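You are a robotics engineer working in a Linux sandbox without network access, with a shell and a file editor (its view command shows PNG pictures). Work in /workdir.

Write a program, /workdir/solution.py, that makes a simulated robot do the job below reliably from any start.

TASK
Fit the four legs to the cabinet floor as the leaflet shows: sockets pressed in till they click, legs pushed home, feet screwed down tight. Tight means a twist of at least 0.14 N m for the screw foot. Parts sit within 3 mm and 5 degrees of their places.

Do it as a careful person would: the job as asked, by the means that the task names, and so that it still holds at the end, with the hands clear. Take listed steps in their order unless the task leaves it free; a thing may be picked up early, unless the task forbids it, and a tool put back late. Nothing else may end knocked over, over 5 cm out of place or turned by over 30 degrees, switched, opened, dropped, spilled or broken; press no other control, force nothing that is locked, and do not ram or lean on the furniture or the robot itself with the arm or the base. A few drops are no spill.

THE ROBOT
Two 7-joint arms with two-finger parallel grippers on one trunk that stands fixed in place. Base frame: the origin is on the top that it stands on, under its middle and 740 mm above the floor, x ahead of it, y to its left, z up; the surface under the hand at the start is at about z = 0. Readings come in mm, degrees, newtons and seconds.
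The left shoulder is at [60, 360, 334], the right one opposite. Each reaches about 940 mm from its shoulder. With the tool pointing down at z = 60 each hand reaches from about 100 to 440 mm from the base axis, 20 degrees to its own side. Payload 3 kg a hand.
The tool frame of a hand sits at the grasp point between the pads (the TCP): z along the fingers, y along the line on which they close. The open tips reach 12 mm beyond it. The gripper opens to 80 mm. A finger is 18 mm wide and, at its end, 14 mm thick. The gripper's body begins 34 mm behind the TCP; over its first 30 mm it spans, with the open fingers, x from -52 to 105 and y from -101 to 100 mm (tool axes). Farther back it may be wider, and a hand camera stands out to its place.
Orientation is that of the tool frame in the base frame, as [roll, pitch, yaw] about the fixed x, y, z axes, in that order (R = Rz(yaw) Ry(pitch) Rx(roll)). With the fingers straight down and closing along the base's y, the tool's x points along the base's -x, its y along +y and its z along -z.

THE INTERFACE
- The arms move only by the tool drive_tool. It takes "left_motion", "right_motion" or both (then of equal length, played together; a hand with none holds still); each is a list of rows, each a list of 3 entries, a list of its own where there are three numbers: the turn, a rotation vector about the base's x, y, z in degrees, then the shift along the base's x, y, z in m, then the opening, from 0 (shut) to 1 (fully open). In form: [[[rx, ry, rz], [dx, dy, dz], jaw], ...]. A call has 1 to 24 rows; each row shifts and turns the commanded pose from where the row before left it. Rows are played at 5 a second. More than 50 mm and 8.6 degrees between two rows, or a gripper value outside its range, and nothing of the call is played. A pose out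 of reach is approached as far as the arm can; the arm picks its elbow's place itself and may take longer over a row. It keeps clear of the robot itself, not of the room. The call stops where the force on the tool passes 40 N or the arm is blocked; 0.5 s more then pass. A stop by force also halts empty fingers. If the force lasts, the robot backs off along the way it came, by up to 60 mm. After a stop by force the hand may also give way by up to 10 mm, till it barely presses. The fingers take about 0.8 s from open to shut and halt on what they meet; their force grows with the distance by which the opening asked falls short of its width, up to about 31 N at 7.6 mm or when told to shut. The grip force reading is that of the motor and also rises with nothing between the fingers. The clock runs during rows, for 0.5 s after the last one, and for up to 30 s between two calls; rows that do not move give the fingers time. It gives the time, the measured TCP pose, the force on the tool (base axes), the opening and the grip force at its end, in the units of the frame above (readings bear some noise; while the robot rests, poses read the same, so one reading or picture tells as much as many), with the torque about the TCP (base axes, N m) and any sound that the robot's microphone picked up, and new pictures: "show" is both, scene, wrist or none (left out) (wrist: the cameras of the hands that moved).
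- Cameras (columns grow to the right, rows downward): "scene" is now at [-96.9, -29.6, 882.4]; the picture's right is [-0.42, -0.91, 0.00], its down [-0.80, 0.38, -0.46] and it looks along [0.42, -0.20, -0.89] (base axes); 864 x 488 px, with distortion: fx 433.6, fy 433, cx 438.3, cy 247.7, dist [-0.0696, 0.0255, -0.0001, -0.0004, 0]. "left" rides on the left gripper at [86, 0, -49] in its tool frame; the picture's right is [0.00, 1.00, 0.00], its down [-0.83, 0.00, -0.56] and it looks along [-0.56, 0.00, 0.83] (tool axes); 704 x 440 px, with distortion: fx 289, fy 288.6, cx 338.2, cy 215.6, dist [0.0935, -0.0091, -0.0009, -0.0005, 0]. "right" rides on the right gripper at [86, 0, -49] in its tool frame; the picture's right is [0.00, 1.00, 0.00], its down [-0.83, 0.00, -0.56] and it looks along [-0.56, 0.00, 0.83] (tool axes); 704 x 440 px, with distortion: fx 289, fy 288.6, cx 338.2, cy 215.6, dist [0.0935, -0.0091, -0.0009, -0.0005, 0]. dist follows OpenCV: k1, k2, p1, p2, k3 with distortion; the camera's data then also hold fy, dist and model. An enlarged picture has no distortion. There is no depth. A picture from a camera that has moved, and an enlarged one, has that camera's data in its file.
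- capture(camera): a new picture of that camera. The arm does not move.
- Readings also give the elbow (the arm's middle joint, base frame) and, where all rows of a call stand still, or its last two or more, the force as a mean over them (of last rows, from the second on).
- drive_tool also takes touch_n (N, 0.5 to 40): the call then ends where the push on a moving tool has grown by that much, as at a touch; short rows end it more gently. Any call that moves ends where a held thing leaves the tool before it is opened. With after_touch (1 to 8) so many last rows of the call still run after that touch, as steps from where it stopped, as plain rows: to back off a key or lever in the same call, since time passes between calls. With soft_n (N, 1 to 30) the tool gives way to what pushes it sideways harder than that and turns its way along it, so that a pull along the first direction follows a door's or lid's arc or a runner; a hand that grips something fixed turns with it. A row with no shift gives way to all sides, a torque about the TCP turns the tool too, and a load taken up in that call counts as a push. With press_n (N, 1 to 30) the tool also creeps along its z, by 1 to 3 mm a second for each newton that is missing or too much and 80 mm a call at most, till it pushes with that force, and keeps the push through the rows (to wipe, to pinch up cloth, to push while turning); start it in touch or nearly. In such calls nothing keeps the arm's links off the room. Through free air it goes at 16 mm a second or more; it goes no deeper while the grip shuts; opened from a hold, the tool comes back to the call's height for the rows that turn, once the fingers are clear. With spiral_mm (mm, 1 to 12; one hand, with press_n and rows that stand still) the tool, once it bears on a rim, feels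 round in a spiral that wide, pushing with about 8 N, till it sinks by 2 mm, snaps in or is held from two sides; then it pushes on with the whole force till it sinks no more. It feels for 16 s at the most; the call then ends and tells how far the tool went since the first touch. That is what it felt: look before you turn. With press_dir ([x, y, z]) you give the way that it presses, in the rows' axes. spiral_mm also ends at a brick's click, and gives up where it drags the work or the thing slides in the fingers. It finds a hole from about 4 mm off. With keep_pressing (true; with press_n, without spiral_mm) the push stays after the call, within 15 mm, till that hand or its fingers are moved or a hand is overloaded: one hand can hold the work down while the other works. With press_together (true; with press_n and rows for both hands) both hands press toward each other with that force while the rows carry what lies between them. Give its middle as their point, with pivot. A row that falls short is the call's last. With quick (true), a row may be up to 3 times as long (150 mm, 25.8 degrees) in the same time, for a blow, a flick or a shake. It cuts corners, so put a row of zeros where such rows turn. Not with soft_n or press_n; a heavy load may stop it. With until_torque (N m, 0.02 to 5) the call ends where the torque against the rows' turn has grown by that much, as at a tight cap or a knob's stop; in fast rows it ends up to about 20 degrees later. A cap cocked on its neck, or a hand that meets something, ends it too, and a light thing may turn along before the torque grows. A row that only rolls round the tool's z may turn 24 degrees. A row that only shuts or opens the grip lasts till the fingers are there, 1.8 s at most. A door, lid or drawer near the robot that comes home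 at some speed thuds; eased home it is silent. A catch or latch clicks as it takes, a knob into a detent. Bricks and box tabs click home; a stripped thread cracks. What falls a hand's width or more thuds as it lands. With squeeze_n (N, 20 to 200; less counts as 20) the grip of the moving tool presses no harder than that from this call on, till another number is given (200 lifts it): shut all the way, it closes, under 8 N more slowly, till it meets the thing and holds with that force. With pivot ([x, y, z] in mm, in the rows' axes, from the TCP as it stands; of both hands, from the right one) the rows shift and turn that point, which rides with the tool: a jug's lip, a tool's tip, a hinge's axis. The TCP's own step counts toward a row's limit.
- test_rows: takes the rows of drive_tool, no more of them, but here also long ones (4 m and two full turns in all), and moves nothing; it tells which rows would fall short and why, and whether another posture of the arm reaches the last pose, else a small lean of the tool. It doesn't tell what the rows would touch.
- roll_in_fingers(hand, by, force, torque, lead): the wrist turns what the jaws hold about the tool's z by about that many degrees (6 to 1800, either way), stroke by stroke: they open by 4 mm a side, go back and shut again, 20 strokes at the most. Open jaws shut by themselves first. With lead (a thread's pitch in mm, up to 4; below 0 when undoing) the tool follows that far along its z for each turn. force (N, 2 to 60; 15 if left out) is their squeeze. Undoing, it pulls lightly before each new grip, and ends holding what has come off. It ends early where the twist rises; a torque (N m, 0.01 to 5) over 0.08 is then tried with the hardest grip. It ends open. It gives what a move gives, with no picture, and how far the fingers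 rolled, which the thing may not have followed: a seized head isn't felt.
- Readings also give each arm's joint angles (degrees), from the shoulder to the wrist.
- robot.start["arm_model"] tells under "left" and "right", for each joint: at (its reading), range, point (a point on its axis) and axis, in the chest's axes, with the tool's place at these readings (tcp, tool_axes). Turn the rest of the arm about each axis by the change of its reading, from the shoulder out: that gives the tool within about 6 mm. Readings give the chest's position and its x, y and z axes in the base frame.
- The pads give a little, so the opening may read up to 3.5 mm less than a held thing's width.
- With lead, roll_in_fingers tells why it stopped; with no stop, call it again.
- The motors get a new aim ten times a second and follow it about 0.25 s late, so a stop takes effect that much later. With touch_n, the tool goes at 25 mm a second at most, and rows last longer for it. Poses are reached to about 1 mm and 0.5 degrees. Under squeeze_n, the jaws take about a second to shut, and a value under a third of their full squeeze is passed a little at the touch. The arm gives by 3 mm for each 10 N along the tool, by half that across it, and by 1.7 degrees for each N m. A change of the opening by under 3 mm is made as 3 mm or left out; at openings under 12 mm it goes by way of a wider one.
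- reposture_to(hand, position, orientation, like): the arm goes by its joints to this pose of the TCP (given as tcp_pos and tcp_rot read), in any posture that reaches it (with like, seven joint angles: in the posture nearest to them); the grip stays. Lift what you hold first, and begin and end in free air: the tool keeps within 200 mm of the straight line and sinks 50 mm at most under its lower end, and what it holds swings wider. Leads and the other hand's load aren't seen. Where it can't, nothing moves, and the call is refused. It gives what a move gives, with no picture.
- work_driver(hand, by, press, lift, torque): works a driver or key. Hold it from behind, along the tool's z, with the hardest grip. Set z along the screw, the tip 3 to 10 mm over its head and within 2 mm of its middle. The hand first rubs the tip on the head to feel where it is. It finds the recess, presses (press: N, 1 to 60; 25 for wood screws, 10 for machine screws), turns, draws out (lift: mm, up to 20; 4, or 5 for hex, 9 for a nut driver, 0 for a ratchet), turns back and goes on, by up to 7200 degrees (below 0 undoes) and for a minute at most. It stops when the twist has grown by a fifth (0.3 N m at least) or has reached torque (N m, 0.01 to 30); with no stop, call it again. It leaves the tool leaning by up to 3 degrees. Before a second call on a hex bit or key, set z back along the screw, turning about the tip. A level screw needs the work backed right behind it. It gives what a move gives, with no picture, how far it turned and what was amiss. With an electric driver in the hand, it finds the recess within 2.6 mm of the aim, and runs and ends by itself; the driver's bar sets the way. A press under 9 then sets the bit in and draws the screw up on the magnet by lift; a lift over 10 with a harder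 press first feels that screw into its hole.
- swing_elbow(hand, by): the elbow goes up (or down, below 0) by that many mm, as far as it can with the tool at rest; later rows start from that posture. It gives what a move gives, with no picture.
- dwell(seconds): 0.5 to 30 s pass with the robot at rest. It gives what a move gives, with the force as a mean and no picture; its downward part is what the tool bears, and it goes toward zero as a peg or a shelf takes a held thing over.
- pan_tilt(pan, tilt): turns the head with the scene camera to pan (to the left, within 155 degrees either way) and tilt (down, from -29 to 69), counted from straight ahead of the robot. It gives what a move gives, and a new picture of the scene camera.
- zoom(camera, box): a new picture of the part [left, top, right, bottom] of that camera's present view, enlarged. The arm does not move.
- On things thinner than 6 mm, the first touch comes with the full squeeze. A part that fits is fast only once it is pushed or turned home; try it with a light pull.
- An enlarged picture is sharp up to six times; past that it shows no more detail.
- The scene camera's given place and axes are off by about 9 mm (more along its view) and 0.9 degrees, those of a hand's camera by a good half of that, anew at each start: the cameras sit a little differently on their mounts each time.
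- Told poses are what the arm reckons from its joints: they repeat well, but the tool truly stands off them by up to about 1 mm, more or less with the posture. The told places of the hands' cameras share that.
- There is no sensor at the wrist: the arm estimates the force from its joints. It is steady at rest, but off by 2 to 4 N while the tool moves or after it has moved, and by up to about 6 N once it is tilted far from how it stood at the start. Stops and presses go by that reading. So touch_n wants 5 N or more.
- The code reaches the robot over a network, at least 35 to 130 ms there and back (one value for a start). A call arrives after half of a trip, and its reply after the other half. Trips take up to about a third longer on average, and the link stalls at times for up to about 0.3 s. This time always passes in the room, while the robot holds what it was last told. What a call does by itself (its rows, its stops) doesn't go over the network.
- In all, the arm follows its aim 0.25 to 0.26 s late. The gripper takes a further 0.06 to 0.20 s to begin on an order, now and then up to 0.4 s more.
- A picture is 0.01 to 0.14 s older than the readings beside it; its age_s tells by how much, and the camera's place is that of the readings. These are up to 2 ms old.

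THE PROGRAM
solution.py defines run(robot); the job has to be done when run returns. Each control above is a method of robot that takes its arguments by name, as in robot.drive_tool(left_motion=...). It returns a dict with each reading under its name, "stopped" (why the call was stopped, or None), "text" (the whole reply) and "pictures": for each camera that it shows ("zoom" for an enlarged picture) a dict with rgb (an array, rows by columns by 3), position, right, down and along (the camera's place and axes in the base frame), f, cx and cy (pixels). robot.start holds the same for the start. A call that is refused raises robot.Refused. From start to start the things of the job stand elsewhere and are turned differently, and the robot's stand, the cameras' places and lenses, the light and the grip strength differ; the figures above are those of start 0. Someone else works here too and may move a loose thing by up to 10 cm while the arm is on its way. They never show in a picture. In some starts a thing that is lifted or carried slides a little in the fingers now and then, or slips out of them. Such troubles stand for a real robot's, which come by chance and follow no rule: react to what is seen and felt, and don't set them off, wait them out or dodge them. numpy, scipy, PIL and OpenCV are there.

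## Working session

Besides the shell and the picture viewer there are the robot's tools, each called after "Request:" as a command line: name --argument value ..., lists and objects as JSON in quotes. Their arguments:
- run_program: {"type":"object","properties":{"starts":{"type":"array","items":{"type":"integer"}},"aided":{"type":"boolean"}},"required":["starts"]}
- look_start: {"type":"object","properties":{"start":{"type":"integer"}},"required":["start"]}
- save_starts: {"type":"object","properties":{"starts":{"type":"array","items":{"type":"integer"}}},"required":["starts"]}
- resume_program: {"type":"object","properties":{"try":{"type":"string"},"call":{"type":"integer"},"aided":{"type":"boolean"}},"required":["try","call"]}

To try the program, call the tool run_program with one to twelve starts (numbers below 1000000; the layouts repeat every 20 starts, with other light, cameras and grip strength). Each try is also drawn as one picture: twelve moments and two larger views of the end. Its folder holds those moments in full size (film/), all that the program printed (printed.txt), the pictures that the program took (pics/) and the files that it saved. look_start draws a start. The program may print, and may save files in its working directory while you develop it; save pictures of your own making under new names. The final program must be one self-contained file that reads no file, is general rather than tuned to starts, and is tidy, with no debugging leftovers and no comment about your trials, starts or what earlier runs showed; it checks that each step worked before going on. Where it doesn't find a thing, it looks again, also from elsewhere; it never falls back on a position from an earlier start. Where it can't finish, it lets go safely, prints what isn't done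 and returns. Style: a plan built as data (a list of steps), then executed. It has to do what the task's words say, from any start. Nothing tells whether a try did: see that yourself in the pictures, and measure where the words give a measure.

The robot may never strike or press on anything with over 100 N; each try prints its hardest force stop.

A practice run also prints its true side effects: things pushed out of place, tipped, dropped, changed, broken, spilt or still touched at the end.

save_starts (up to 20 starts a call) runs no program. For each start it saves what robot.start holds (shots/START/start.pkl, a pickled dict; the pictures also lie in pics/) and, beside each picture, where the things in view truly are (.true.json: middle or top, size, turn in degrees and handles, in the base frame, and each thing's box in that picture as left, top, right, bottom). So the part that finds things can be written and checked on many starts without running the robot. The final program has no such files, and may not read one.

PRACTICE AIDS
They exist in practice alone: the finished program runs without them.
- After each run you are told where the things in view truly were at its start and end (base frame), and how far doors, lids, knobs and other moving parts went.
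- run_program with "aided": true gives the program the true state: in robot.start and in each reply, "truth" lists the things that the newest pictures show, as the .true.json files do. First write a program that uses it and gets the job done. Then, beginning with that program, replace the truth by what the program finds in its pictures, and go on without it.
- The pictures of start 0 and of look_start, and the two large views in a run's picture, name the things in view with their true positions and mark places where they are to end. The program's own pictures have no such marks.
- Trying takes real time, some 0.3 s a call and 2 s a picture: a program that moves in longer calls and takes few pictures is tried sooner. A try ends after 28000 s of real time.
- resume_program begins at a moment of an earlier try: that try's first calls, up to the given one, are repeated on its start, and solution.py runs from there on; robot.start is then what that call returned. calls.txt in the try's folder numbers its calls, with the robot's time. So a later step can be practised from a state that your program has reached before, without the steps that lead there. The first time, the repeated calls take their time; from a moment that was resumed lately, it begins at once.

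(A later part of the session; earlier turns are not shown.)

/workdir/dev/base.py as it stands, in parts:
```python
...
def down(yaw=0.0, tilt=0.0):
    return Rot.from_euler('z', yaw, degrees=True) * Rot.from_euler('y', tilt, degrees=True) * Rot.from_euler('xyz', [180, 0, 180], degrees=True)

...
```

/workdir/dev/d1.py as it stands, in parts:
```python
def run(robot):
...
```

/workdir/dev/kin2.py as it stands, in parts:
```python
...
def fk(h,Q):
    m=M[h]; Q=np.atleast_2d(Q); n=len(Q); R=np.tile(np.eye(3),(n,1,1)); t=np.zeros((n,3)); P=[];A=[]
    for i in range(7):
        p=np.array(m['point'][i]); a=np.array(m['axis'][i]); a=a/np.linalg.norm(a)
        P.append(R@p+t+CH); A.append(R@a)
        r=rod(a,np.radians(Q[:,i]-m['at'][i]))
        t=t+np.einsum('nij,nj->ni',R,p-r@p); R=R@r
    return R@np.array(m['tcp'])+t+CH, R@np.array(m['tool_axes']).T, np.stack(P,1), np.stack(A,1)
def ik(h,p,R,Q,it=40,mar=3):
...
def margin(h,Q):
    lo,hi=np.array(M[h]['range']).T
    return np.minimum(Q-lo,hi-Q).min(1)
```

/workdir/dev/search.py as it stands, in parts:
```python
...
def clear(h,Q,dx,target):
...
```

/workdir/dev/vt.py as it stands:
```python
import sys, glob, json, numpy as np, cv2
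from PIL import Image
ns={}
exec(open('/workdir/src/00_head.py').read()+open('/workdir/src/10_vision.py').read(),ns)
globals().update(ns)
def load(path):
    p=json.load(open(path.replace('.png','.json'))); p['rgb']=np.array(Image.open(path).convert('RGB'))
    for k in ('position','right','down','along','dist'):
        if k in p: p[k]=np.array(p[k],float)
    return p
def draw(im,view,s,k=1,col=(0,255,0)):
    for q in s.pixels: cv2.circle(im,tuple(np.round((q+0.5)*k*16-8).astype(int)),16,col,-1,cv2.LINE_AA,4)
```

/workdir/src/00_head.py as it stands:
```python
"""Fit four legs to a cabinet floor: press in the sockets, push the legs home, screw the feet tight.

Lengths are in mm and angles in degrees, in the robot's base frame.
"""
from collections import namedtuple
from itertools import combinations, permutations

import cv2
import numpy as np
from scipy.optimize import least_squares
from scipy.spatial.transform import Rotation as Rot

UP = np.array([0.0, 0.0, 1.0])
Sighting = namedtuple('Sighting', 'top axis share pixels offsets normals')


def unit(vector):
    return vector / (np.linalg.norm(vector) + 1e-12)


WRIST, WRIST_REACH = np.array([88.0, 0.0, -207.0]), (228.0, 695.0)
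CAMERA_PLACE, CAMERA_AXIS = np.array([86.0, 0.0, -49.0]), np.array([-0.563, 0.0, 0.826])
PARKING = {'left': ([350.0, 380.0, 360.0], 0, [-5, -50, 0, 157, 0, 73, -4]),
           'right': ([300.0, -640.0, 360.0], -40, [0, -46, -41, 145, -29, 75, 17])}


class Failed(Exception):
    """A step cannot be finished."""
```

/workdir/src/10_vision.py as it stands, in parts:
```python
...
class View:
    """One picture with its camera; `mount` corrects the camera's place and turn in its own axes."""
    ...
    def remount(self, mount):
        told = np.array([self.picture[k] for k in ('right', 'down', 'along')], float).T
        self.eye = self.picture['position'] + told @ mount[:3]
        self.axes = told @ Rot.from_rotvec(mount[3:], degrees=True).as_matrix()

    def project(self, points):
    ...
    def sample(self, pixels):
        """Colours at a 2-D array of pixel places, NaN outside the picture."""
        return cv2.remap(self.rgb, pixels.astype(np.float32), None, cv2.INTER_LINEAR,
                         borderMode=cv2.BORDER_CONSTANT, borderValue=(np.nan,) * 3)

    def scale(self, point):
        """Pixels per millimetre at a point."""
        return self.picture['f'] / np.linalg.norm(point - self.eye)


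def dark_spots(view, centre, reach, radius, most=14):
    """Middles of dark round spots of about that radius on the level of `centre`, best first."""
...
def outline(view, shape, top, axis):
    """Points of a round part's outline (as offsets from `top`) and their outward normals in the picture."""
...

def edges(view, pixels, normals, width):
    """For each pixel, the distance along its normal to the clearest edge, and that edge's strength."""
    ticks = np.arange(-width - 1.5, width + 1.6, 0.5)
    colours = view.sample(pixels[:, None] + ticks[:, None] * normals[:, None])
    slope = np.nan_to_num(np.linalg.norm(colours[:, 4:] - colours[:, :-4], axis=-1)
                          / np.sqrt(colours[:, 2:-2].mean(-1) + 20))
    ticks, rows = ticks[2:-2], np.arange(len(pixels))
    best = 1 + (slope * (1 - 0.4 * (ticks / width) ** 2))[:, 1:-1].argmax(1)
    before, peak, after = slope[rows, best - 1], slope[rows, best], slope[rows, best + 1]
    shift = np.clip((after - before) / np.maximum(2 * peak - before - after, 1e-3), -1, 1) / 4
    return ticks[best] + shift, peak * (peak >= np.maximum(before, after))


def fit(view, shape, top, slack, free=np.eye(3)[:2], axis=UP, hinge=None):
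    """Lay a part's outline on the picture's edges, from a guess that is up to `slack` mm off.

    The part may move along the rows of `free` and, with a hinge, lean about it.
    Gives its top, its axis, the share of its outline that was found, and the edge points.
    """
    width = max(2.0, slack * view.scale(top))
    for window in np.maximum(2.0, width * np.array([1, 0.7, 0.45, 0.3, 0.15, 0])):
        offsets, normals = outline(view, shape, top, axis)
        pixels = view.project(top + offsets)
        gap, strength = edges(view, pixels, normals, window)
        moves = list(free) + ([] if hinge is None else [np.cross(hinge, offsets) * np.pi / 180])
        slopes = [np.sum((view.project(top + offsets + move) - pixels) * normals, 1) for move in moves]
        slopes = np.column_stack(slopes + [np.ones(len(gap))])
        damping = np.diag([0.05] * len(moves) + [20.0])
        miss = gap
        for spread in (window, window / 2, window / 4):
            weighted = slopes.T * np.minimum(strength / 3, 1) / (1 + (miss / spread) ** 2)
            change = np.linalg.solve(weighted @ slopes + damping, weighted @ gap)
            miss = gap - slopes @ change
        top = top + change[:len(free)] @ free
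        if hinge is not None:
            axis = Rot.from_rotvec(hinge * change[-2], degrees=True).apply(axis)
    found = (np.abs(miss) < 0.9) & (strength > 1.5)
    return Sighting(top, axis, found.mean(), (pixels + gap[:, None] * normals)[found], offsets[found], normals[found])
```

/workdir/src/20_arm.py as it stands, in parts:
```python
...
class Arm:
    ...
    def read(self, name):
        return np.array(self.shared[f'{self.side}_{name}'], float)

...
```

View /workdir/pics/m.png

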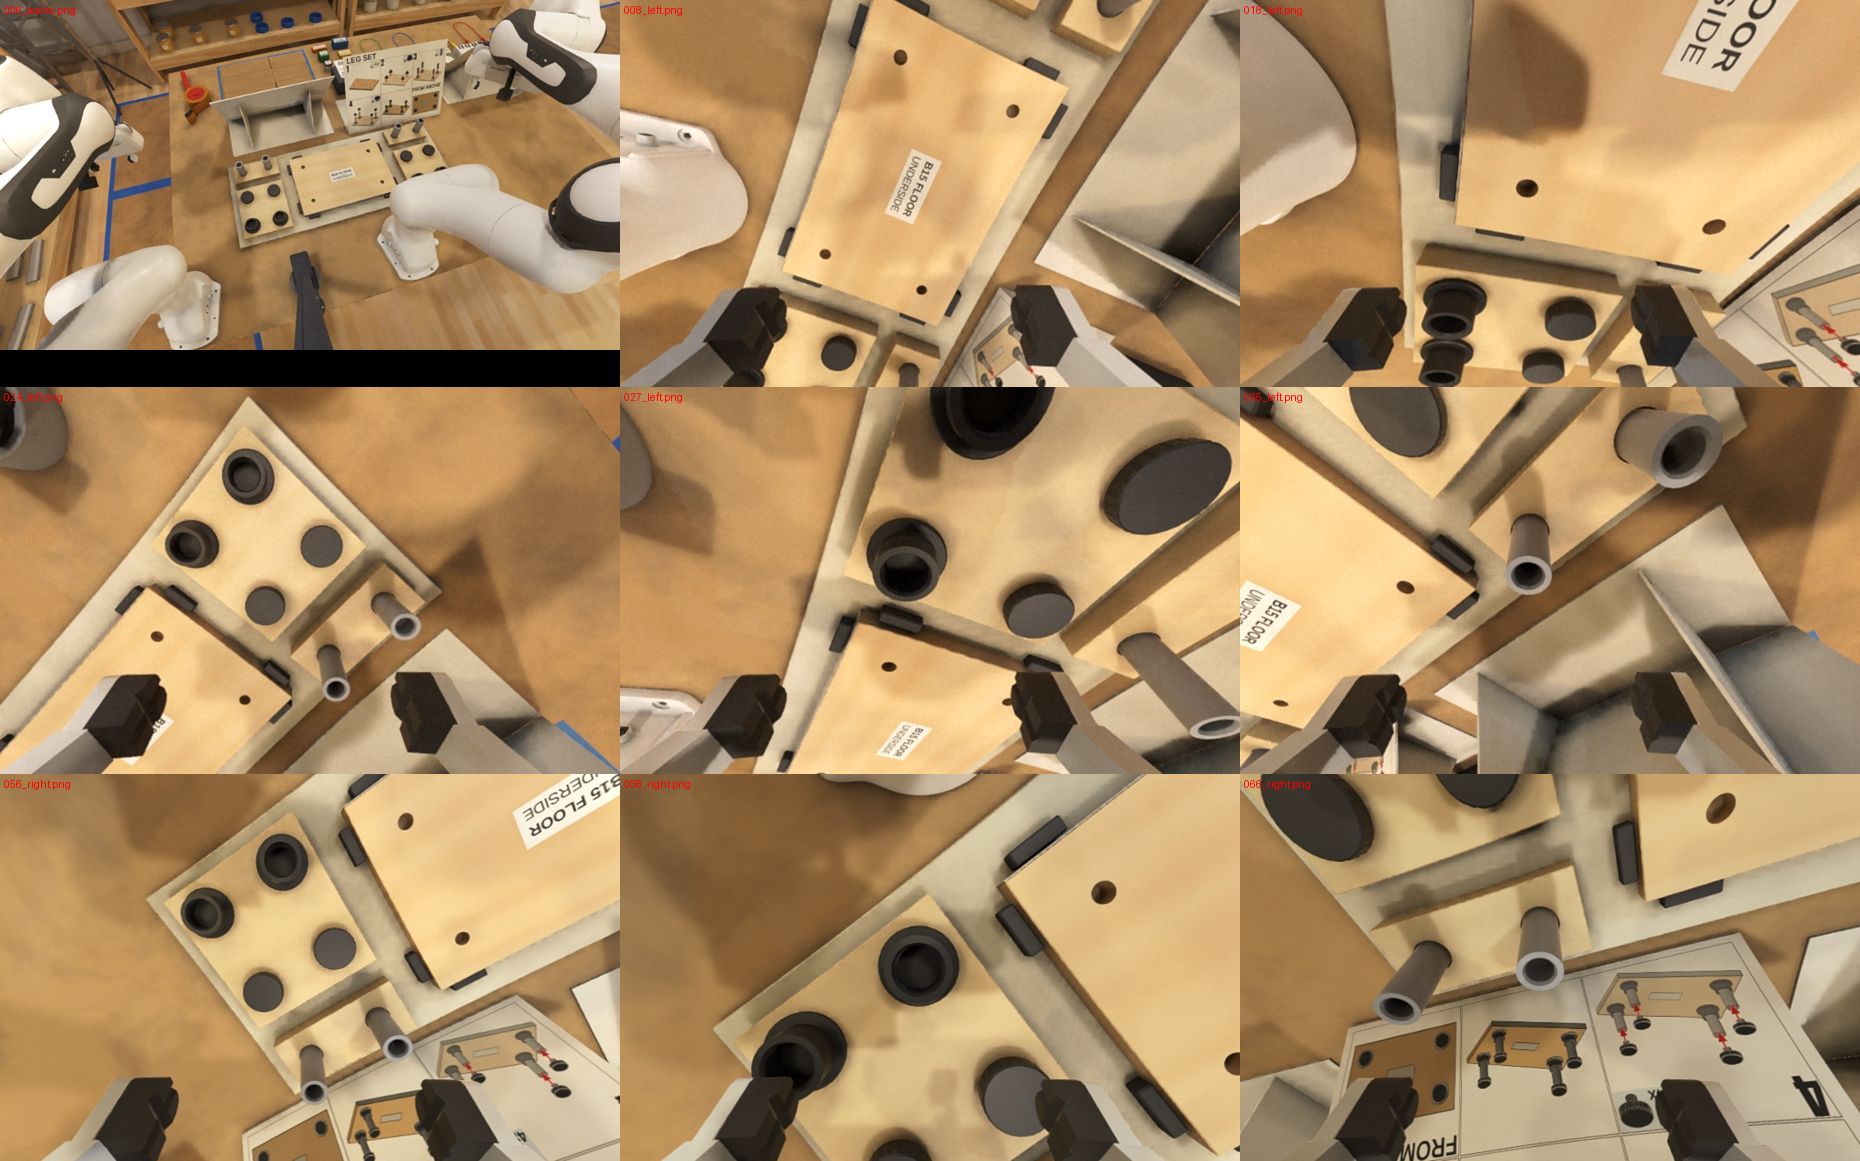

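```bash
cd /workdir; cat > dev/cal.py <<'E'
import sys; sys.path.insert(0,'/workdir/dev')
from vt import *
np.set_printoptions(suppress=True,precision=2,linewidth=200)
HOLE=[[(7.3,0)]]
def sight_holes(v,holes,reach):
    out=[]
    for i,h in enumerate(holes):
        if np.degrees(np.arccos(unit(v.eye-h)[2]))>58: continue
        c=[fit(v,HOLE,p,3) for p in dark_spots(v,h,reach,7.3,2)]
        c=[s for s in c if s.share>0.7]
        if c: out.append((v,i,v.project(c[0].top),c[0]))
    return out
def bundle(obs,holes,zsig):
    def res(x):
        r=[]
        for v,i,px,_ in obs:
            v.remount(x[:6]); P=np.r_[x[7+2*i:9+2*i],x[6]]
            r.append((v.project(P)-px)/np.hypot(0.3,0.4*v.scale(P)))
        return np.r_[np.ravel(r),x[:3]/4,x[3:6]/0.5,(x[6]-31)/zsig,(x[7:]-holes[:,:2].ravel())/50]
    s=least_squares(res,np.r_[np.zeros(6),31,holes[:,:2].ravel()],loss='soft_l1')
    cov=np.linalg.inv(s.jac.T@s.jac)
    return s.x,np.sqrt(np.mean(res(s.x)[:2*len(obs)]**2)),np.sqrt(np.diag(cov))
def calib(run,side,cx,zsig=0.3,use=range(6),verbose=True):
    F=sorted(glob.glob(f'{run}/pics/*_{side}.png'))[1:]
    H=np.array([[cx+a,-226+b,31.] for a in (-70,70) for b in (130,-130)])
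    obs=[]
    for k in use: obs+=sight_holes(View(load(F[k])),H,20)
    x,rms,sd=bundle(obs,H,zsig)
    if verbose: print(run[-6:],side,len(obs),'mount',x[:6],'z %.2f'%x[6],'dH',(x[7:]-H[:,:2].ravel()),'rms %.2f'%rms)
    return x,F,sd
if __name__=='__main__':
  for zs in (0.3,10):
    for n,cx in ((1,371),(2,321),(3,321),(4,371),(5,321)):
        for side in ('left','right'):
            x,F,sd=calib(f'runs/014_start{n}',side,cx,zs)
    print(sd)
E
python3 dev/cal.py
```

```text
start1 left 11 mount [ 0.13  3.69 -2.81 -0.29 -0.1  -0.61] z 30.98 dH [0.32 0.38 0.98 0.2  0.18 0.68 1.2  0.52] rms 0.20
start1 right 11 mount [-1.92 -4.35  1.71 -0.02  0.35  0.44] z 31.01 dH [ 0.53 -0.21  0.63 -0.44  0.7  -0.05  0.98 -0.27] rms 0.22
start2 left 11 mount [ 6.2  -0.48  7.59 -0.26  0.33  0.26] z 31.02 dH [-0.8   0.71 -0.36  0.92 -0.8   1.17 -0.17  1.25] rms 0.30
start2 right 6 mount [ 0.1  -1.33  6.22  0.8  -0.32 -0.08] z 31.01 dH [-2.17  0.92 -3.54 -3.81 -0.59 -0.73 -1.07 -4.04] rms 0.09
start3 left 11 mount [ 2.05  3.75 -0.49 -0.22 -0.24  0.21] z 30.99 dH [ 0.71 -0.29  0.82 -0.05  0.38 -0.34  0.59 -0.06] rms 0.12
start3 right 11 mount [-0.63  1.62  1.77 -0.21 -0.65 -0.16] z 31.01 dH [ 0.93  1.03  0.32 -0.34  1.28  0.25  1.3  -0.65] rms 0.32
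start4 left 9 mount [-4.23  1.47 -2.02 -0.64  0.38 -0.01] z 31.00 dH [0.83 0.31 1.02 0.28 0.48 0.1  1.27 0.38] rms 0.20
start4 right 11 mount [-4.26 -1.1  -0.65  0.22 -0.06 -0.12] z 31.00 dH [ 0.16 -0.26  0.11 -0.22  0.32 -0.38  0.24 -0.35] rms 0.13
start5 left 11 mount [ 1.11 -2.04 -3.41 -0.26  0.3  -0.2 ] z 31.00 dH [-0.21  0.12 -0.27  0.53 -0.45  0.04 -0.53  0.27] rms 0.36
start5 right 9 mount [  2.36   2.56 -10.73  -0.19  -0.24  -0.04] z 30.98 dH [-0.05  0.46  0.19  0.36  0.2   0.56  0.27  0.32] rms 0.16
[0.58 0.62 1.12 0.15 0.13 0.18 0.3  0.93 0.9  0.87 0.69 0.41 0.41 0.42 0.39]
start1 left 11 mount [ 0.14  2.52 -1.45 -0.41 -0.1  -0.61] z 29.63 dH [0.32 0.38 0.95 0.2  0.09 0.66 1.16 0.43] rms 0.21
start1 right 11 mount [-1.92 -3.78  1.11  0.04  0.35  0.45] z 31.71 dH [ 0.65 -0.21  0.66 -0.42  0.71 -0.08  0.99 -0.26] rms 0.24
start2 left 11 mount [ 6.18  1.05  5.7  -0.1   0.34  0.26] z 32.87 dH [-0.8   0.71 -0.33  0.93 -0.62  1.19 -0.04  1.34] rms 0.33
start2 right 6 mount [ 0.17 -0.01  6.88  0.66 -0.25 -0.16] z 33.93 dH [-0.67  0.65 -1.59 -1.44 -0.31 -0.59 -0.56 -1.52] rms 0.11
start3 left 11 mount [ 2.05  3.35 -0.02 -0.26 -0.24  0.21] z 30.52 dH [ 0.71 -0.28  0.81 -0.05  0.34 -0.34  0.57 -0.09] rms 0.13
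start3 right 11 mount [-0.63  2.38  0.96 -0.14 -0.66 -0.15] z 31.95 dH [ 1.09  1.03  0.35 -0.31  1.3   0.22  1.33 -0.64] rms 0.32
start4 left 9 mount [-4.24  1.24 -1.77 -0.66  0.38 -0.01] z 30.73 dH [0.83 0.31 1.01 0.28 0.46 0.11 1.27 0.37] rms 0.19
start4 right 11 mount [-4.26 -1.11 -0.64  0.22 -0.06 -0.12] z 30.98 dH [ 0.16 -0.26  0.11 -0.22  0.32 -0.38  0.24 -0.35] rms 0.13
start5 left 11 mount [ 1.11 -2.33 -3.07 -0.29  0.3  -0.19] z 30.66 dH [-0.21  0.13 -0.28  0.53 -0.47  0.03 -0.55  0.25] rms 0.35
start5 right 9 mount [ 2.44  0.75 -8.69 -0.39 -0.25 -0.06] z 28.85 dH [-0.22  0.37  0.21  0.42  0.23  0.64  0.23  0.35] rms 0.21
[0.59 2.64 3.12 0.32 0.13 0.18 3.03 0.97 0.92 0.89 0.71 0.41 0.43 0.43 0.4 ]
```

```bash
cd /workdir; cat > /tmp/t2.py <<'E'
import sys; sys.path.insert(0,'/workdir/dev')
from cal import *
tiles=[]
for n,cx in ((1,371),(2,321),(3,321),(4,371),(5,321)):
  for side in ('left','right'):
    F=sorted(glob.glob(f'runs/014_start{n}/pics/*_{side}.png'))[1:]
    H=np.array([[cx+a,-226+b,31.] for a in (-70,70) for b in (130,-130)])
    row=[]
    for k in range(6):
        v=View(load(F[k]))
        for h in H:
            u=v.project(h)
            if np.degrees(np.arccos(unit(v.eye-h)[2]))>58 or not(15<u[0]<690 and 15<u[1]<425): continue
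            sp=dark_spots(v,h,20,7.3,2)
            s=fit(v,HOLE,sp[0],3) if sp else None
            c=v.project(s.top) if s else u
            im=cv2.getRectSubPix(v.picture['rgb'],(48,48),tuple(np.round(c))); im=cv2.resize(im,None,fx=3,fy=3,interpolation=cv2.INTER_CUBIC)
            if s:
                for q in s.pixels: cv2.circle(im,tuple(np.round((q-np.round(c)+24)*3-0.5).astype(int)),1,(0,255,0),-1)
                cv2.putText(im,'%.2f'%s.share,(2,14),0,0.5,(0,0,255),1)
            row.append(im)
    row=(row+[np.zeros_like(row[0])]*13)[:13]; tiles.append(np.hstack(row))
Image.fromarray(np.vstack(tiles)).save('pics/m.png')
E
python3 /tmp/t2.py
```

```text
(no output)
```

View /workdir/pics/m.png

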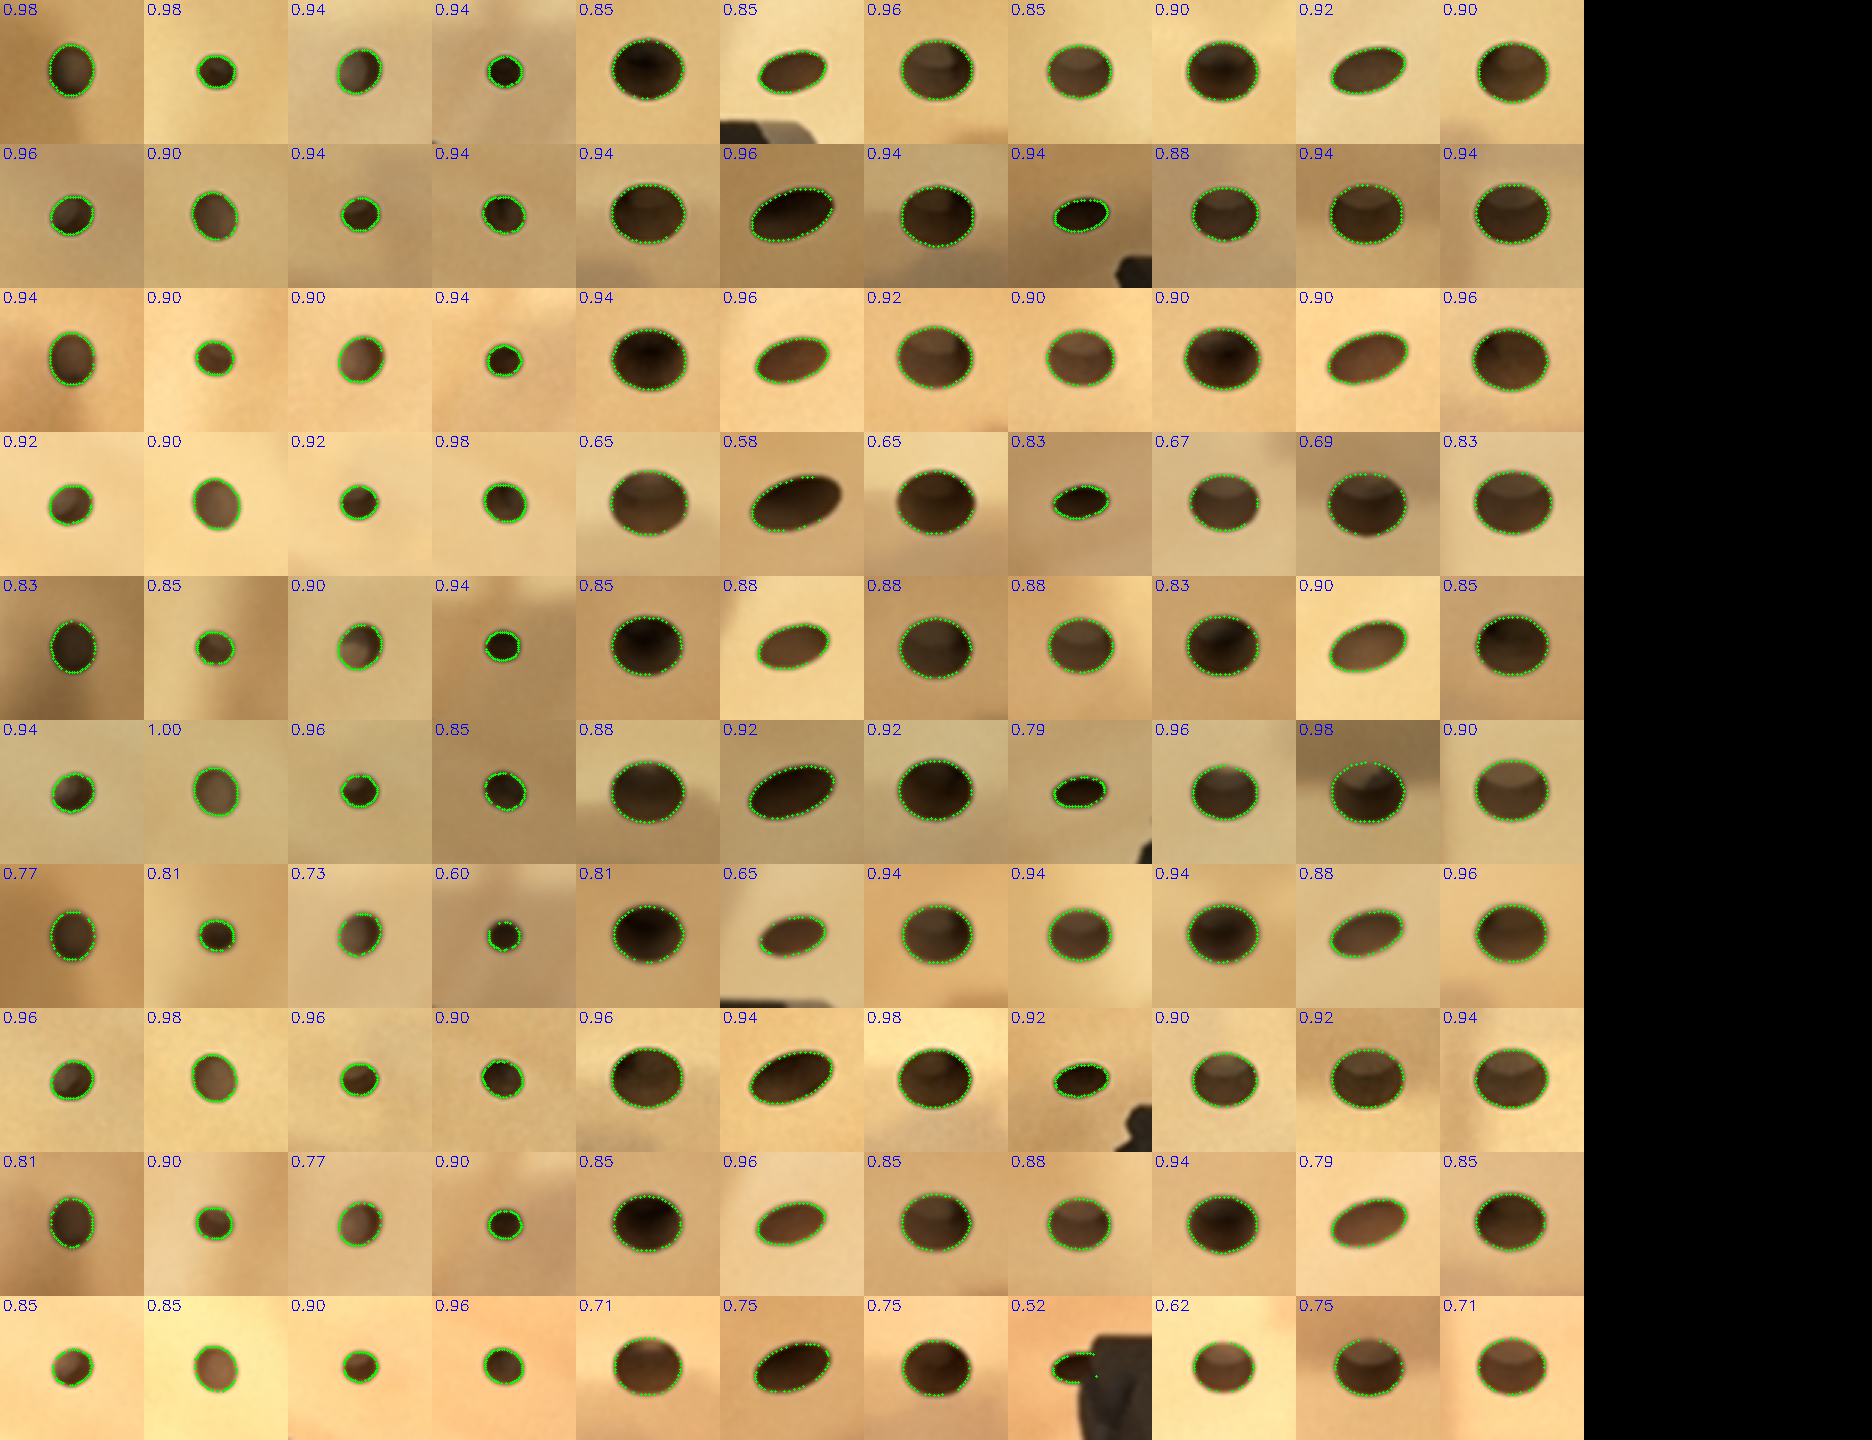

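```bash
cd /workdir; python3 - <<'E'
s=open('src/10_vision.py').read()
a=s.index('def edges'); b=s.index('def fit')
s=s[:a]+'''def edges(view, pixels, normals, width):
    """For each pixel, the distance along its normal to the clearest edge, and that edge's strength."""
    ticks = np.arange(-width - 2, width + 2.1, 0.5)
    colours = view.sample(pixels[:, None] + ticks[:, None] * normals[:, None])
    slope = np.nan_to_num(np.linalg.norm(colours[:, 6:] - colours[:, :-6], axis=-1))
    before, middle, after = slope[:, :-2], slope[:, 1:-1], slope[:, 2:]
    strength = middle * (middle >= np.maximum(before, after)) / np.sqrt(np.nan_to_num(colours[:, 4:-4].mean(-1)) + 20)
    ticks = ticks[4:-4]
    gap = ticks + np.clip((after - before) / np.maximum(2 * middle - before - after, 1e-3), -1, 1) / 4
    best = np.arange(len(pixels)), (strength * (1 - 0.4 * (ticks / width) ** 2)).argmax(1)
    return gap[best], strength[best]


'''+s[b:]
s=s.replace("np.maximum(2.0, width","np.maximum(2.5, width").replace("found = (np.abs(miss) < 0.9)","found = (np.abs(miss) < 1.0)").replace("np.diag([0.05] * len(moves) + [20.0])","np.diag([0.05] * len(moves) + [5.0])")
open('src/10_vision.py','w').write(s)
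E
python3 dev/cal.py | head -10
cat > /tmp/t3.py <<'E'
import sys; sys.path.insert(0,'/workdir/dev')
from cal import *
SH=dict(socket=[[(26.5,-26),(26.5,-21),(20,0)]],foot=[[(22.5,-14),(22.5,0)]],leg=[[(14,0)],[(8,-2)]])
tiles=[]
for n,cx in ((2,321),(3,321),(4,371)):
  for side,sg in (('left',1),('right',-1)):
    x,F,sd=calib(f'runs/014_start{n}',side,cx,verbose=False); row=[]
    for f,(dx,y,z,k) in zip(F[7:],((-105,255,62,'socket'),(-105,350,62,'socket'),(0,350,51,'foot'),(105,255,99,'leg'))):
        v=View(load(f),x[:6]); P=np.array([cx+dx,-226+sg*y,z]); s=fit(v,SH[k],P,3); s2=fit(v,SH[k],P,3,free=np.eye(3))
        print(n,side,k,s.top-P,'%.2f'%s.share,s2.top-P,'%.2f'%s2.share)
        c=np.round(v.project(P-[0,0,10 if k!='leg' else 0])); W=120 if k!='leg' else 72; K=360//W
        im=cv2.getRectSubPix(v.picture['rgb'],(W,W),tuple(c)); im=cv2.resize(im,None,fx=K,fy=K,interpolation=cv2.INTER_CUBIC)
        im=(255*(im/255.)**0.6).astype(np.uint8)
        o,_=outline(v,SH[k],s.top,UP)
        for q in v.project(s.top+o): cv2.circle(im,tuple(np.round((q-c+W/2)*K-0.5).astype(int)),1,(0,255,0),-1)
        row.append(im)
    tiles.append(np.hstack(row))
Image.fromarray(np.vstack(tiles[:4])).save('pics/m.png')
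E
python3 /tmp/t3.py
```

```text
start1 left 11 mount [ 0.15  3.77 -2.81 -0.28 -0.11 -0.62] z 30.98 dH [0.28 0.34 1.01 0.15 0.13 0.65 1.17 0.48] rms 0.24
start1 right 11 mount [-1.89 -4.34  1.68 -0.02  0.34  0.45] z 31.01 dH [ 0.55 -0.2   0.62 -0.43  0.72 -0.04  0.99 -0.34] rms 0.23
start2 left 11 mount [ 6.16 -0.43  7.51 -0.25  0.34  0.25] z 31.02 dH [-0.83  0.69 -0.37  0.88 -0.76  1.25 -0.14  1.28] rms 0.29
start2 right 11 mount [ 0.54 -3.81 12.05  0.04 -0.22 -0.28] z 31.02 dH [-0.33  0.33 -0.79  0.37 -0.29  0.09 -0.58  0.18] rms 0.16
start3 left 11 mount [ 1.98  3.81 -0.61 -0.22 -0.23  0.21] z 30.99 dH [ 0.71 -0.31  0.79 -0.1   0.49 -0.28  0.72 -0.06] rms 0.12
start3 right 11 mount [-0.6   1.52  1.78 -0.24 -0.66 -0.17] z 31.02 dH [ 0.99  1.01  0.36 -0.4   1.27  0.3   1.3  -0.7 ] rms 0.33
start4 left 11 mount [-4.27  1.61 -1.83 -0.61  0.39 -0.04] z 31.00 dH [0.76 0.26 1.01 0.3  0.63 0.33 0.88 0.54] rms 0.26
start4 right 11 mount [-4.27 -1.06 -0.62  0.23 -0.07 -0.13] z 31.00 dH [ 0.23 -0.26  0.13 -0.28  0.35 -0.35  0.2  -0.35] rms 0.13
start5 left 11 mount [ 1.07 -1.94 -3.42 -0.24  0.31 -0.21] z 31.00 dH [-0.27  0.12 -0.27  0.51 -0.48  0.05 -0.6   0.34] rms 0.32
start5 right 10 mount [  2.42   2.48 -10.79  -0.21  -0.25  -0.06] z 30.98 dH [-0.07  0.45  0.22  0.26  0.17  0.54  0.31  0.28] rms 0.17
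2 left socket [-0.13  0.3   0.  ] 0.98 [-0.29  0.7   0.73] 1.00
2 left socket [-0.57  0.36  0.  ] 1.00 [-0.86  0.91  1.39] 1.00
2 left foot [-0.12  0.24  0.  ] 0.79 [-0.65  0.81  1.18] 0.77
2 left leg [-0.48  0.32  0.  ] 0.84 [ 1.29 -1.36 -3.63] 0.88
2 right socket [-0.44  0.11  0.  ] 1.00 [-0.6   0.24  2.65] 1.00
2 right socket [-0.44  0.33  0.  ] 0.98 [-0.6   0.56  0.73] 1.00
2 right foot [-0.6  0.   0. ] 0.79 [-0.57 -0.03 -0.06] 0.79
2 right leg [-0.59  0.3   0.  ] 0.81 [ 2.37 -0.72 -4.4 ] 0.86
3 left socket [0.33 0.64 0.  ] 1.00 [ 0.42  0.44 -0.36] 1.00
3 left socket [0.15 0.38 0.  ] 1.00 [0.1  0.47 0.32] 1.00
3 left foot [0.41 0.16 0.  ] 0.84 [0.24 0.32 0.39] 0.82
3 left leg [0.19 0.27 0.  ] 0.88 [ 2.38 -1.65 -4.58] 0.93
3 right socket [ 0.69 -1.25  0.  ] 1.00 [ 0.46 -1.06  4.78] 1.00
3 right socket [-0.09 -1.41  0.  ] 1.00 [-0.64 -0.64  2.68] 1.00
3 right foot [ 0.36 -1.8   0.  ] 0.75 [-0.38 -1.19  1.5 ] 0.80
3 right leg [ 1.16 -1.55  0.  ] 0.80 [ 2.96 -2.15 -2.86] 0.84
4 left socket [0.53 0.57 0.  ] 1.00 [ 0.71  0.28 -0.6 ] 0.98
4 left socket [0.49 0.29 0.  ] 0.98 [ 0.6   0.17 -0.28] 0.98
4 left foot [0.75 0.31 0.  ] 0.79 [ 0.89  0.22 -0.26] 0.80
4 left leg [0.48 0.48 0.  ] 0.86 [ 2.83 -1.1  -4.31] 0.88
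4 right socket [ 0.13 -0.08  0.  ] 1.00 [-0.3   0.11  2.01] 1.00
4 right socket [0.4 0.  0. ] 1.00 [0.12 0.28 0.8 ] 1.00
4 right foot [0.08 0.16 0.  ] 0.77 [-0.21  0.34  0.51] 0.73
4 right leg [ 0.21 -0.13  0.  ] 0.84 [ 3.05 -0.84 -4.3 ] 0.89
```

View /workdir/pics/m.png

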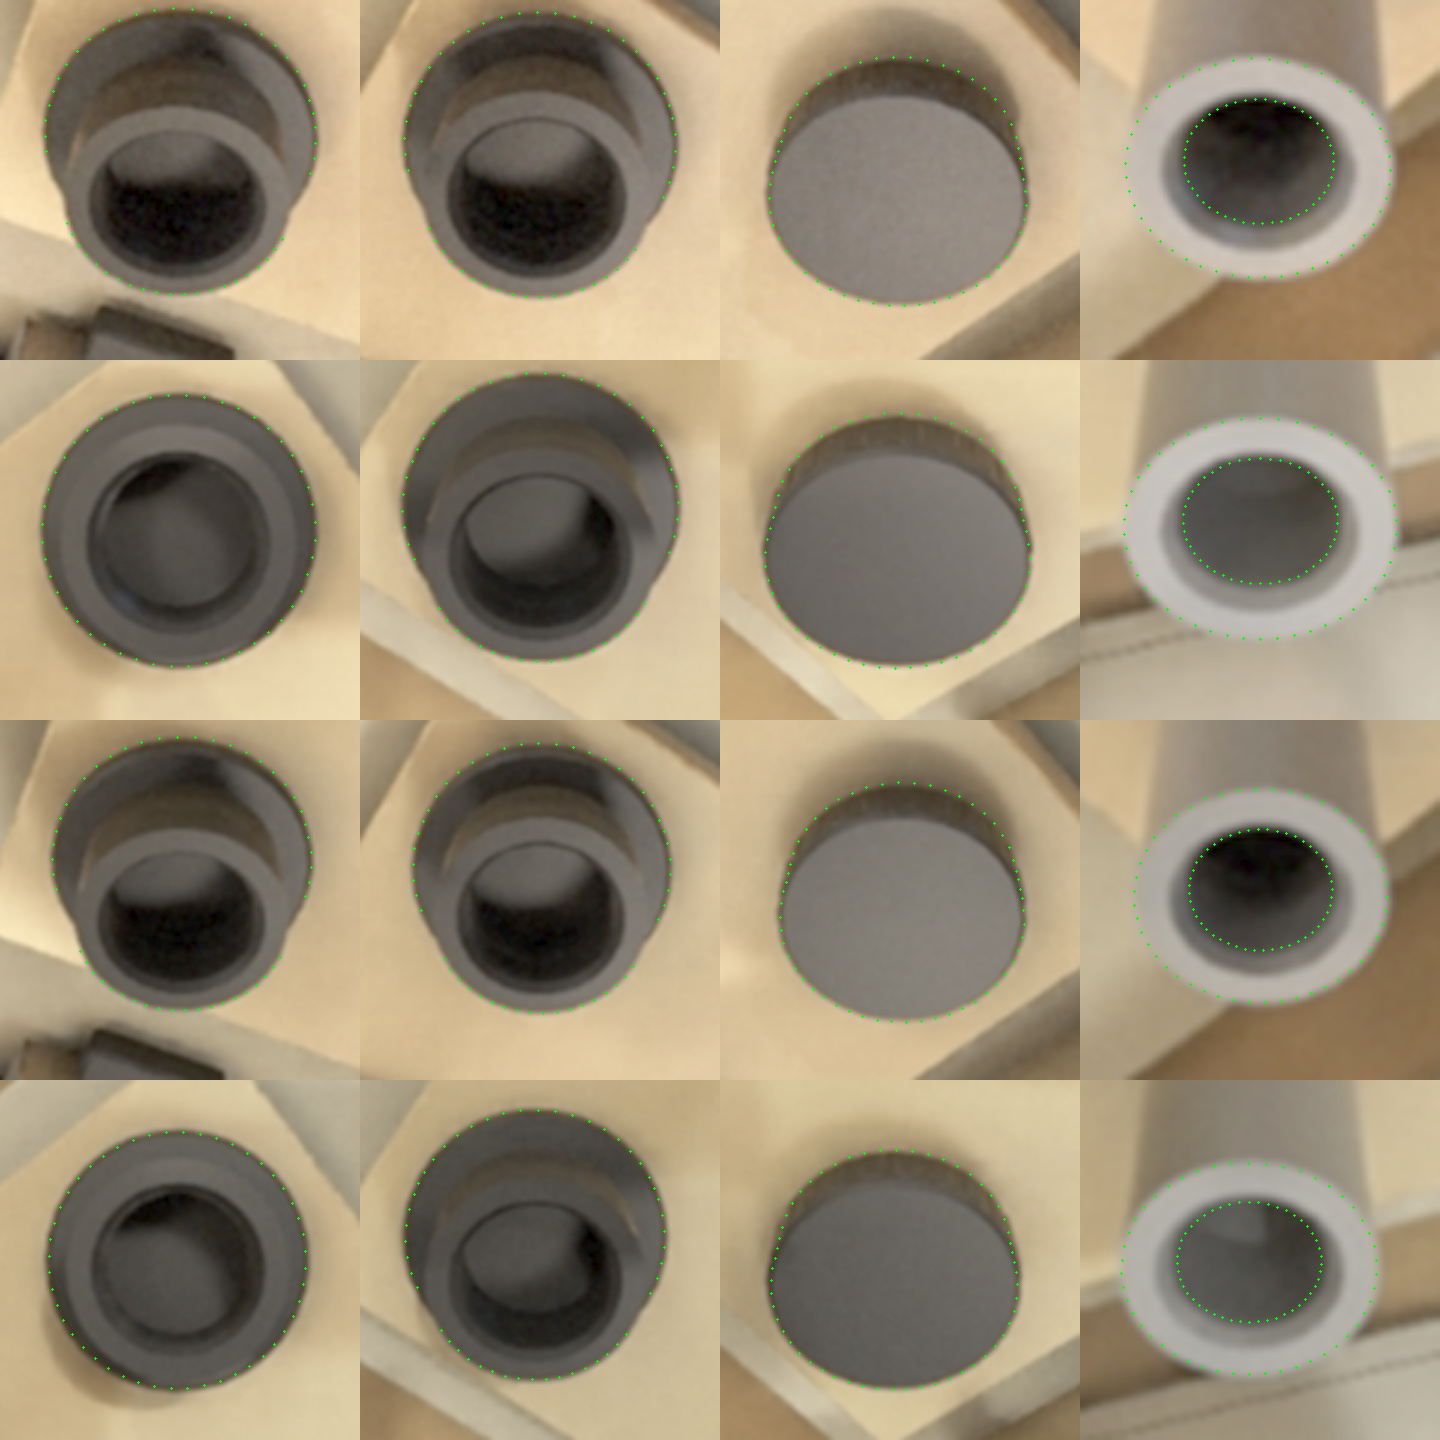

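```bash
cd /workdir/dev; cat > /tmp/s2.py <<'E'
import sys; sys.path.insert(0,'/workdir/dev')
from search import *
for name,t,h,azs,like in (('NL',(251,-96),'left',(-120,-110,-100,-90,-80),[50,31,-3,144,123,86,5]),('FL',(391,-96),'left',(-110,-100,-90,-80),[38,38,-3,127,110,84,15]),('NR',(251,-356),'right',(80,90,100,110,120),[-23,36,-4,131,49,98,8]),('FR',(391,-356),'right',(70,80,90,100,110),[-23,36,-4,131,49,98,8])):
    for az in azs:
      for tilt in (84,):
        out=[]
        for dx in (0,50):
            R=down(az+180,tilt); p=np.array([t[0]+dx,t[1],88.])
            Q0=np.array(like)+np.random.default_rng(0).normal(0,20,(200,7))
            Q,e=ik(h,p,R,Q0); Q=Q[e<1]
            if not len(Q): out.append('none'); continue
            room,selfc=clear(h,Q,dx,t); m=margin(h,Q)
            Q2,e2=ik(h,p-50*R[:,2],R,Q); room2,_=clear(h,Q2,dx,t)
            i=np.abs(Q[:,2]).argmin()
            out.append(f'{Q[i]} m{m[i]:.0f} room{room[i]:.0f}/{room2[i]:.0f} e{e2[i]:.0f} self{selfc[i]:.0f} wrist{fk(h,Q[i])[2][0,4]}')
        print(name,h,az,tilt,' | '.join(out),flush=True)
E
python3 /tmp/s2.py
```

```text
NL left -120 84 [ 45.  32.   0. 137. 104.  81.  11.] m37 room6/8 e0 self143 wrist[335.  82. 196.] | [ 41.  35.  -0. 131.  99.  82.  14.] m43 room6/8 e0 self165 wrist[381.  85. 195.]
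NL left -110 84 [ 47.  30.   0. 142. 116.  80.   7.] m32 room10/8 e0 self134 wrist[308.  93. 197.] | [ 42.  33.   0. 136. 111.  80.  11.] m38 room10/8 e0 self157 wrist[353.  94. 196.]
NL left -100 84 [ 50.  29.   0. 146. 129.  81.   4.] m28 room10/8 e0 self123 wrist[279.  99. 197.] | [ 45.  31.   0. 141. 123.  79.   7.] m33 room10/8 e0 self145 wrist[324. 100. 197.]
NL left -90 84 [ 54.  27.  -0. 150. 144.  82.   2.] m20 room9/8 e0 self108 wrist[248. 101. 197.] | [ 48.  29.  -0. 145. 137.  79.   4.] m27 room9/8 e0 self131 wrist[294. 101. 197.]
NL left -80 84 [ 59.  27.   0. 152. 159.  83.   0.] m5 room10/8 e0 self85 wrist[216.  98. 197.] | [ 52.  28.  -0. 148. 152.  80.   2.] m12 room10/8 e0 self114 wrist[264.  97. 197.]
FL left -110 84 [ 35.  38.   0. 124. 102.  80.  18.] m50 room10/8 e0 self174 wrist[433.  98. 193.] | [ 32.  42.   0. 116.  99.  80.  22.] m57 room10/8 e0 self175 wrist[478. 101. 191.]
FL left -100 84 [ 37.  35.   0. 129. 115.  77.  14.] m45 room10/8 e0 self167 wrist[404. 102. 195.] | [ 33.  39.   0. 122. 110.  77.  18.] m52 room10/8 e0 self175 wrist[449. 103. 193.]
FL left -90 84 [ 40.  33.  -0. 134. 128.  76.  10.] m36 room9/8 e0 self161 wrist[375. 101. 196.] | [ 36.  37.  -0. 127. 123.  75.  14.] m41 room9/8 e0 self170 wrist[420. 101. 195.]
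FL left -80 84 [ 42.  32.   0. 137. 141.  75.   7.] m23 room10/8 e0 self155 wrist[347.  96. 197.] | [ 38.  35.   0. 131. 137.  73.  10.] m27 room10/8 e0 self165 wrist[392.  95. 196.]
NR right 80 84 [-49.  25.  -0. 161.  51.  80.  -4.] m13 room10/8 e0 self-2 wrist[ 223. -551.  197.] | [-42.  26.   0. 156.  58.  83.  -1.] m18 room10/8 e0 self46 wrist[ 269. -550.  197.]
NR right 90 84 [-45.  25.   0. 157.  45.  82.  -2.] m17 room9/8 e0 self11 wrist[ 254. -553.  197.] | [-39.  27.  -0. 152.  51.  85.   1.] m22 room9/8 e0 self58 wrist[ 299. -553.  197.]
NR right 100 84 [-40.  26.   0. 154.  40.  84.  -0.] m20 room10/8 e0 self26 wrist[ 285. -550.  197.] | [-35.  28.   0. 148.  45.  87.   3.] m26 room10/8 e0 self72 wrist[ 331. -550.  197.]
NR right 110 84 [-35.  27.  -0. 151.  35.  86.   1.] m23 room10/8 e0 self43 wrist[ 317. -541.  197.] | [-31.  29.   0. 144.  39.  89.   4.] m30 room10/8 e0 self88 wrist[ 362. -543.  197.]
NR right 120 84 [-31.  28.   0. 148.  29.  88.   2.] m26 room6/8 e0 self60 wrist[ 347. -528.  197.] | [-27.  31.  -0. 140.  33.  92.   5.] m34 room6/8 e0 self105 wrist[ 393. -530.  197.]
FR right 70 84 [-35.  27.  -0. 150.  75.  85.   2.] m24 room10/8 e0 self117 wrist[ 320. -540.  197.] | [-30.  29.   0. 144.  79.  85.   6.] m30 room10/8 e0 self138 wrist[ 365. -538.  197.]
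FR right 80 84 [-33.  29.  -0. 145.  66.  86.   5.] m29 room10/8 e0 self134 wrist[ 349. -548.  197.] | [-29.  31.   0. 139.  70.  87.   9.] m35 room10/8 e0 self153 wrist[ 393. -547.  196.]
FR right 90 84 [-31.  31.   0. 140.  58.  89.   8.] m34 room9/8 e0 self145 wrist[ 379. -553.  196.] | [-28.  34.   0. 133.  61.  90.  12.] m41 room9/8 e0 self162 wrist[ 423. -553.  195.]
FR right 100 84 [-29.  33.  -0. 135.  51.  91.   9.] m39 room10/8 e0 self158 wrist[ 411. -552.  196.] | [-26.  36.   0. 127.  54.  94.  13.] m47 room10/8 e0 self169 wrist[ 455. -553.  195.]
FR right 110 84 [-26.  35.  -0. 130.  44.  95.  10.] m44 room9/-8 e0 self166 wrist[ 444. -546.  196.] | [-24.  39.  -0. 122.  46.  98.  14.] m52 room9/-8 e0 self175 wrist[ 488. -548.  195.]
```

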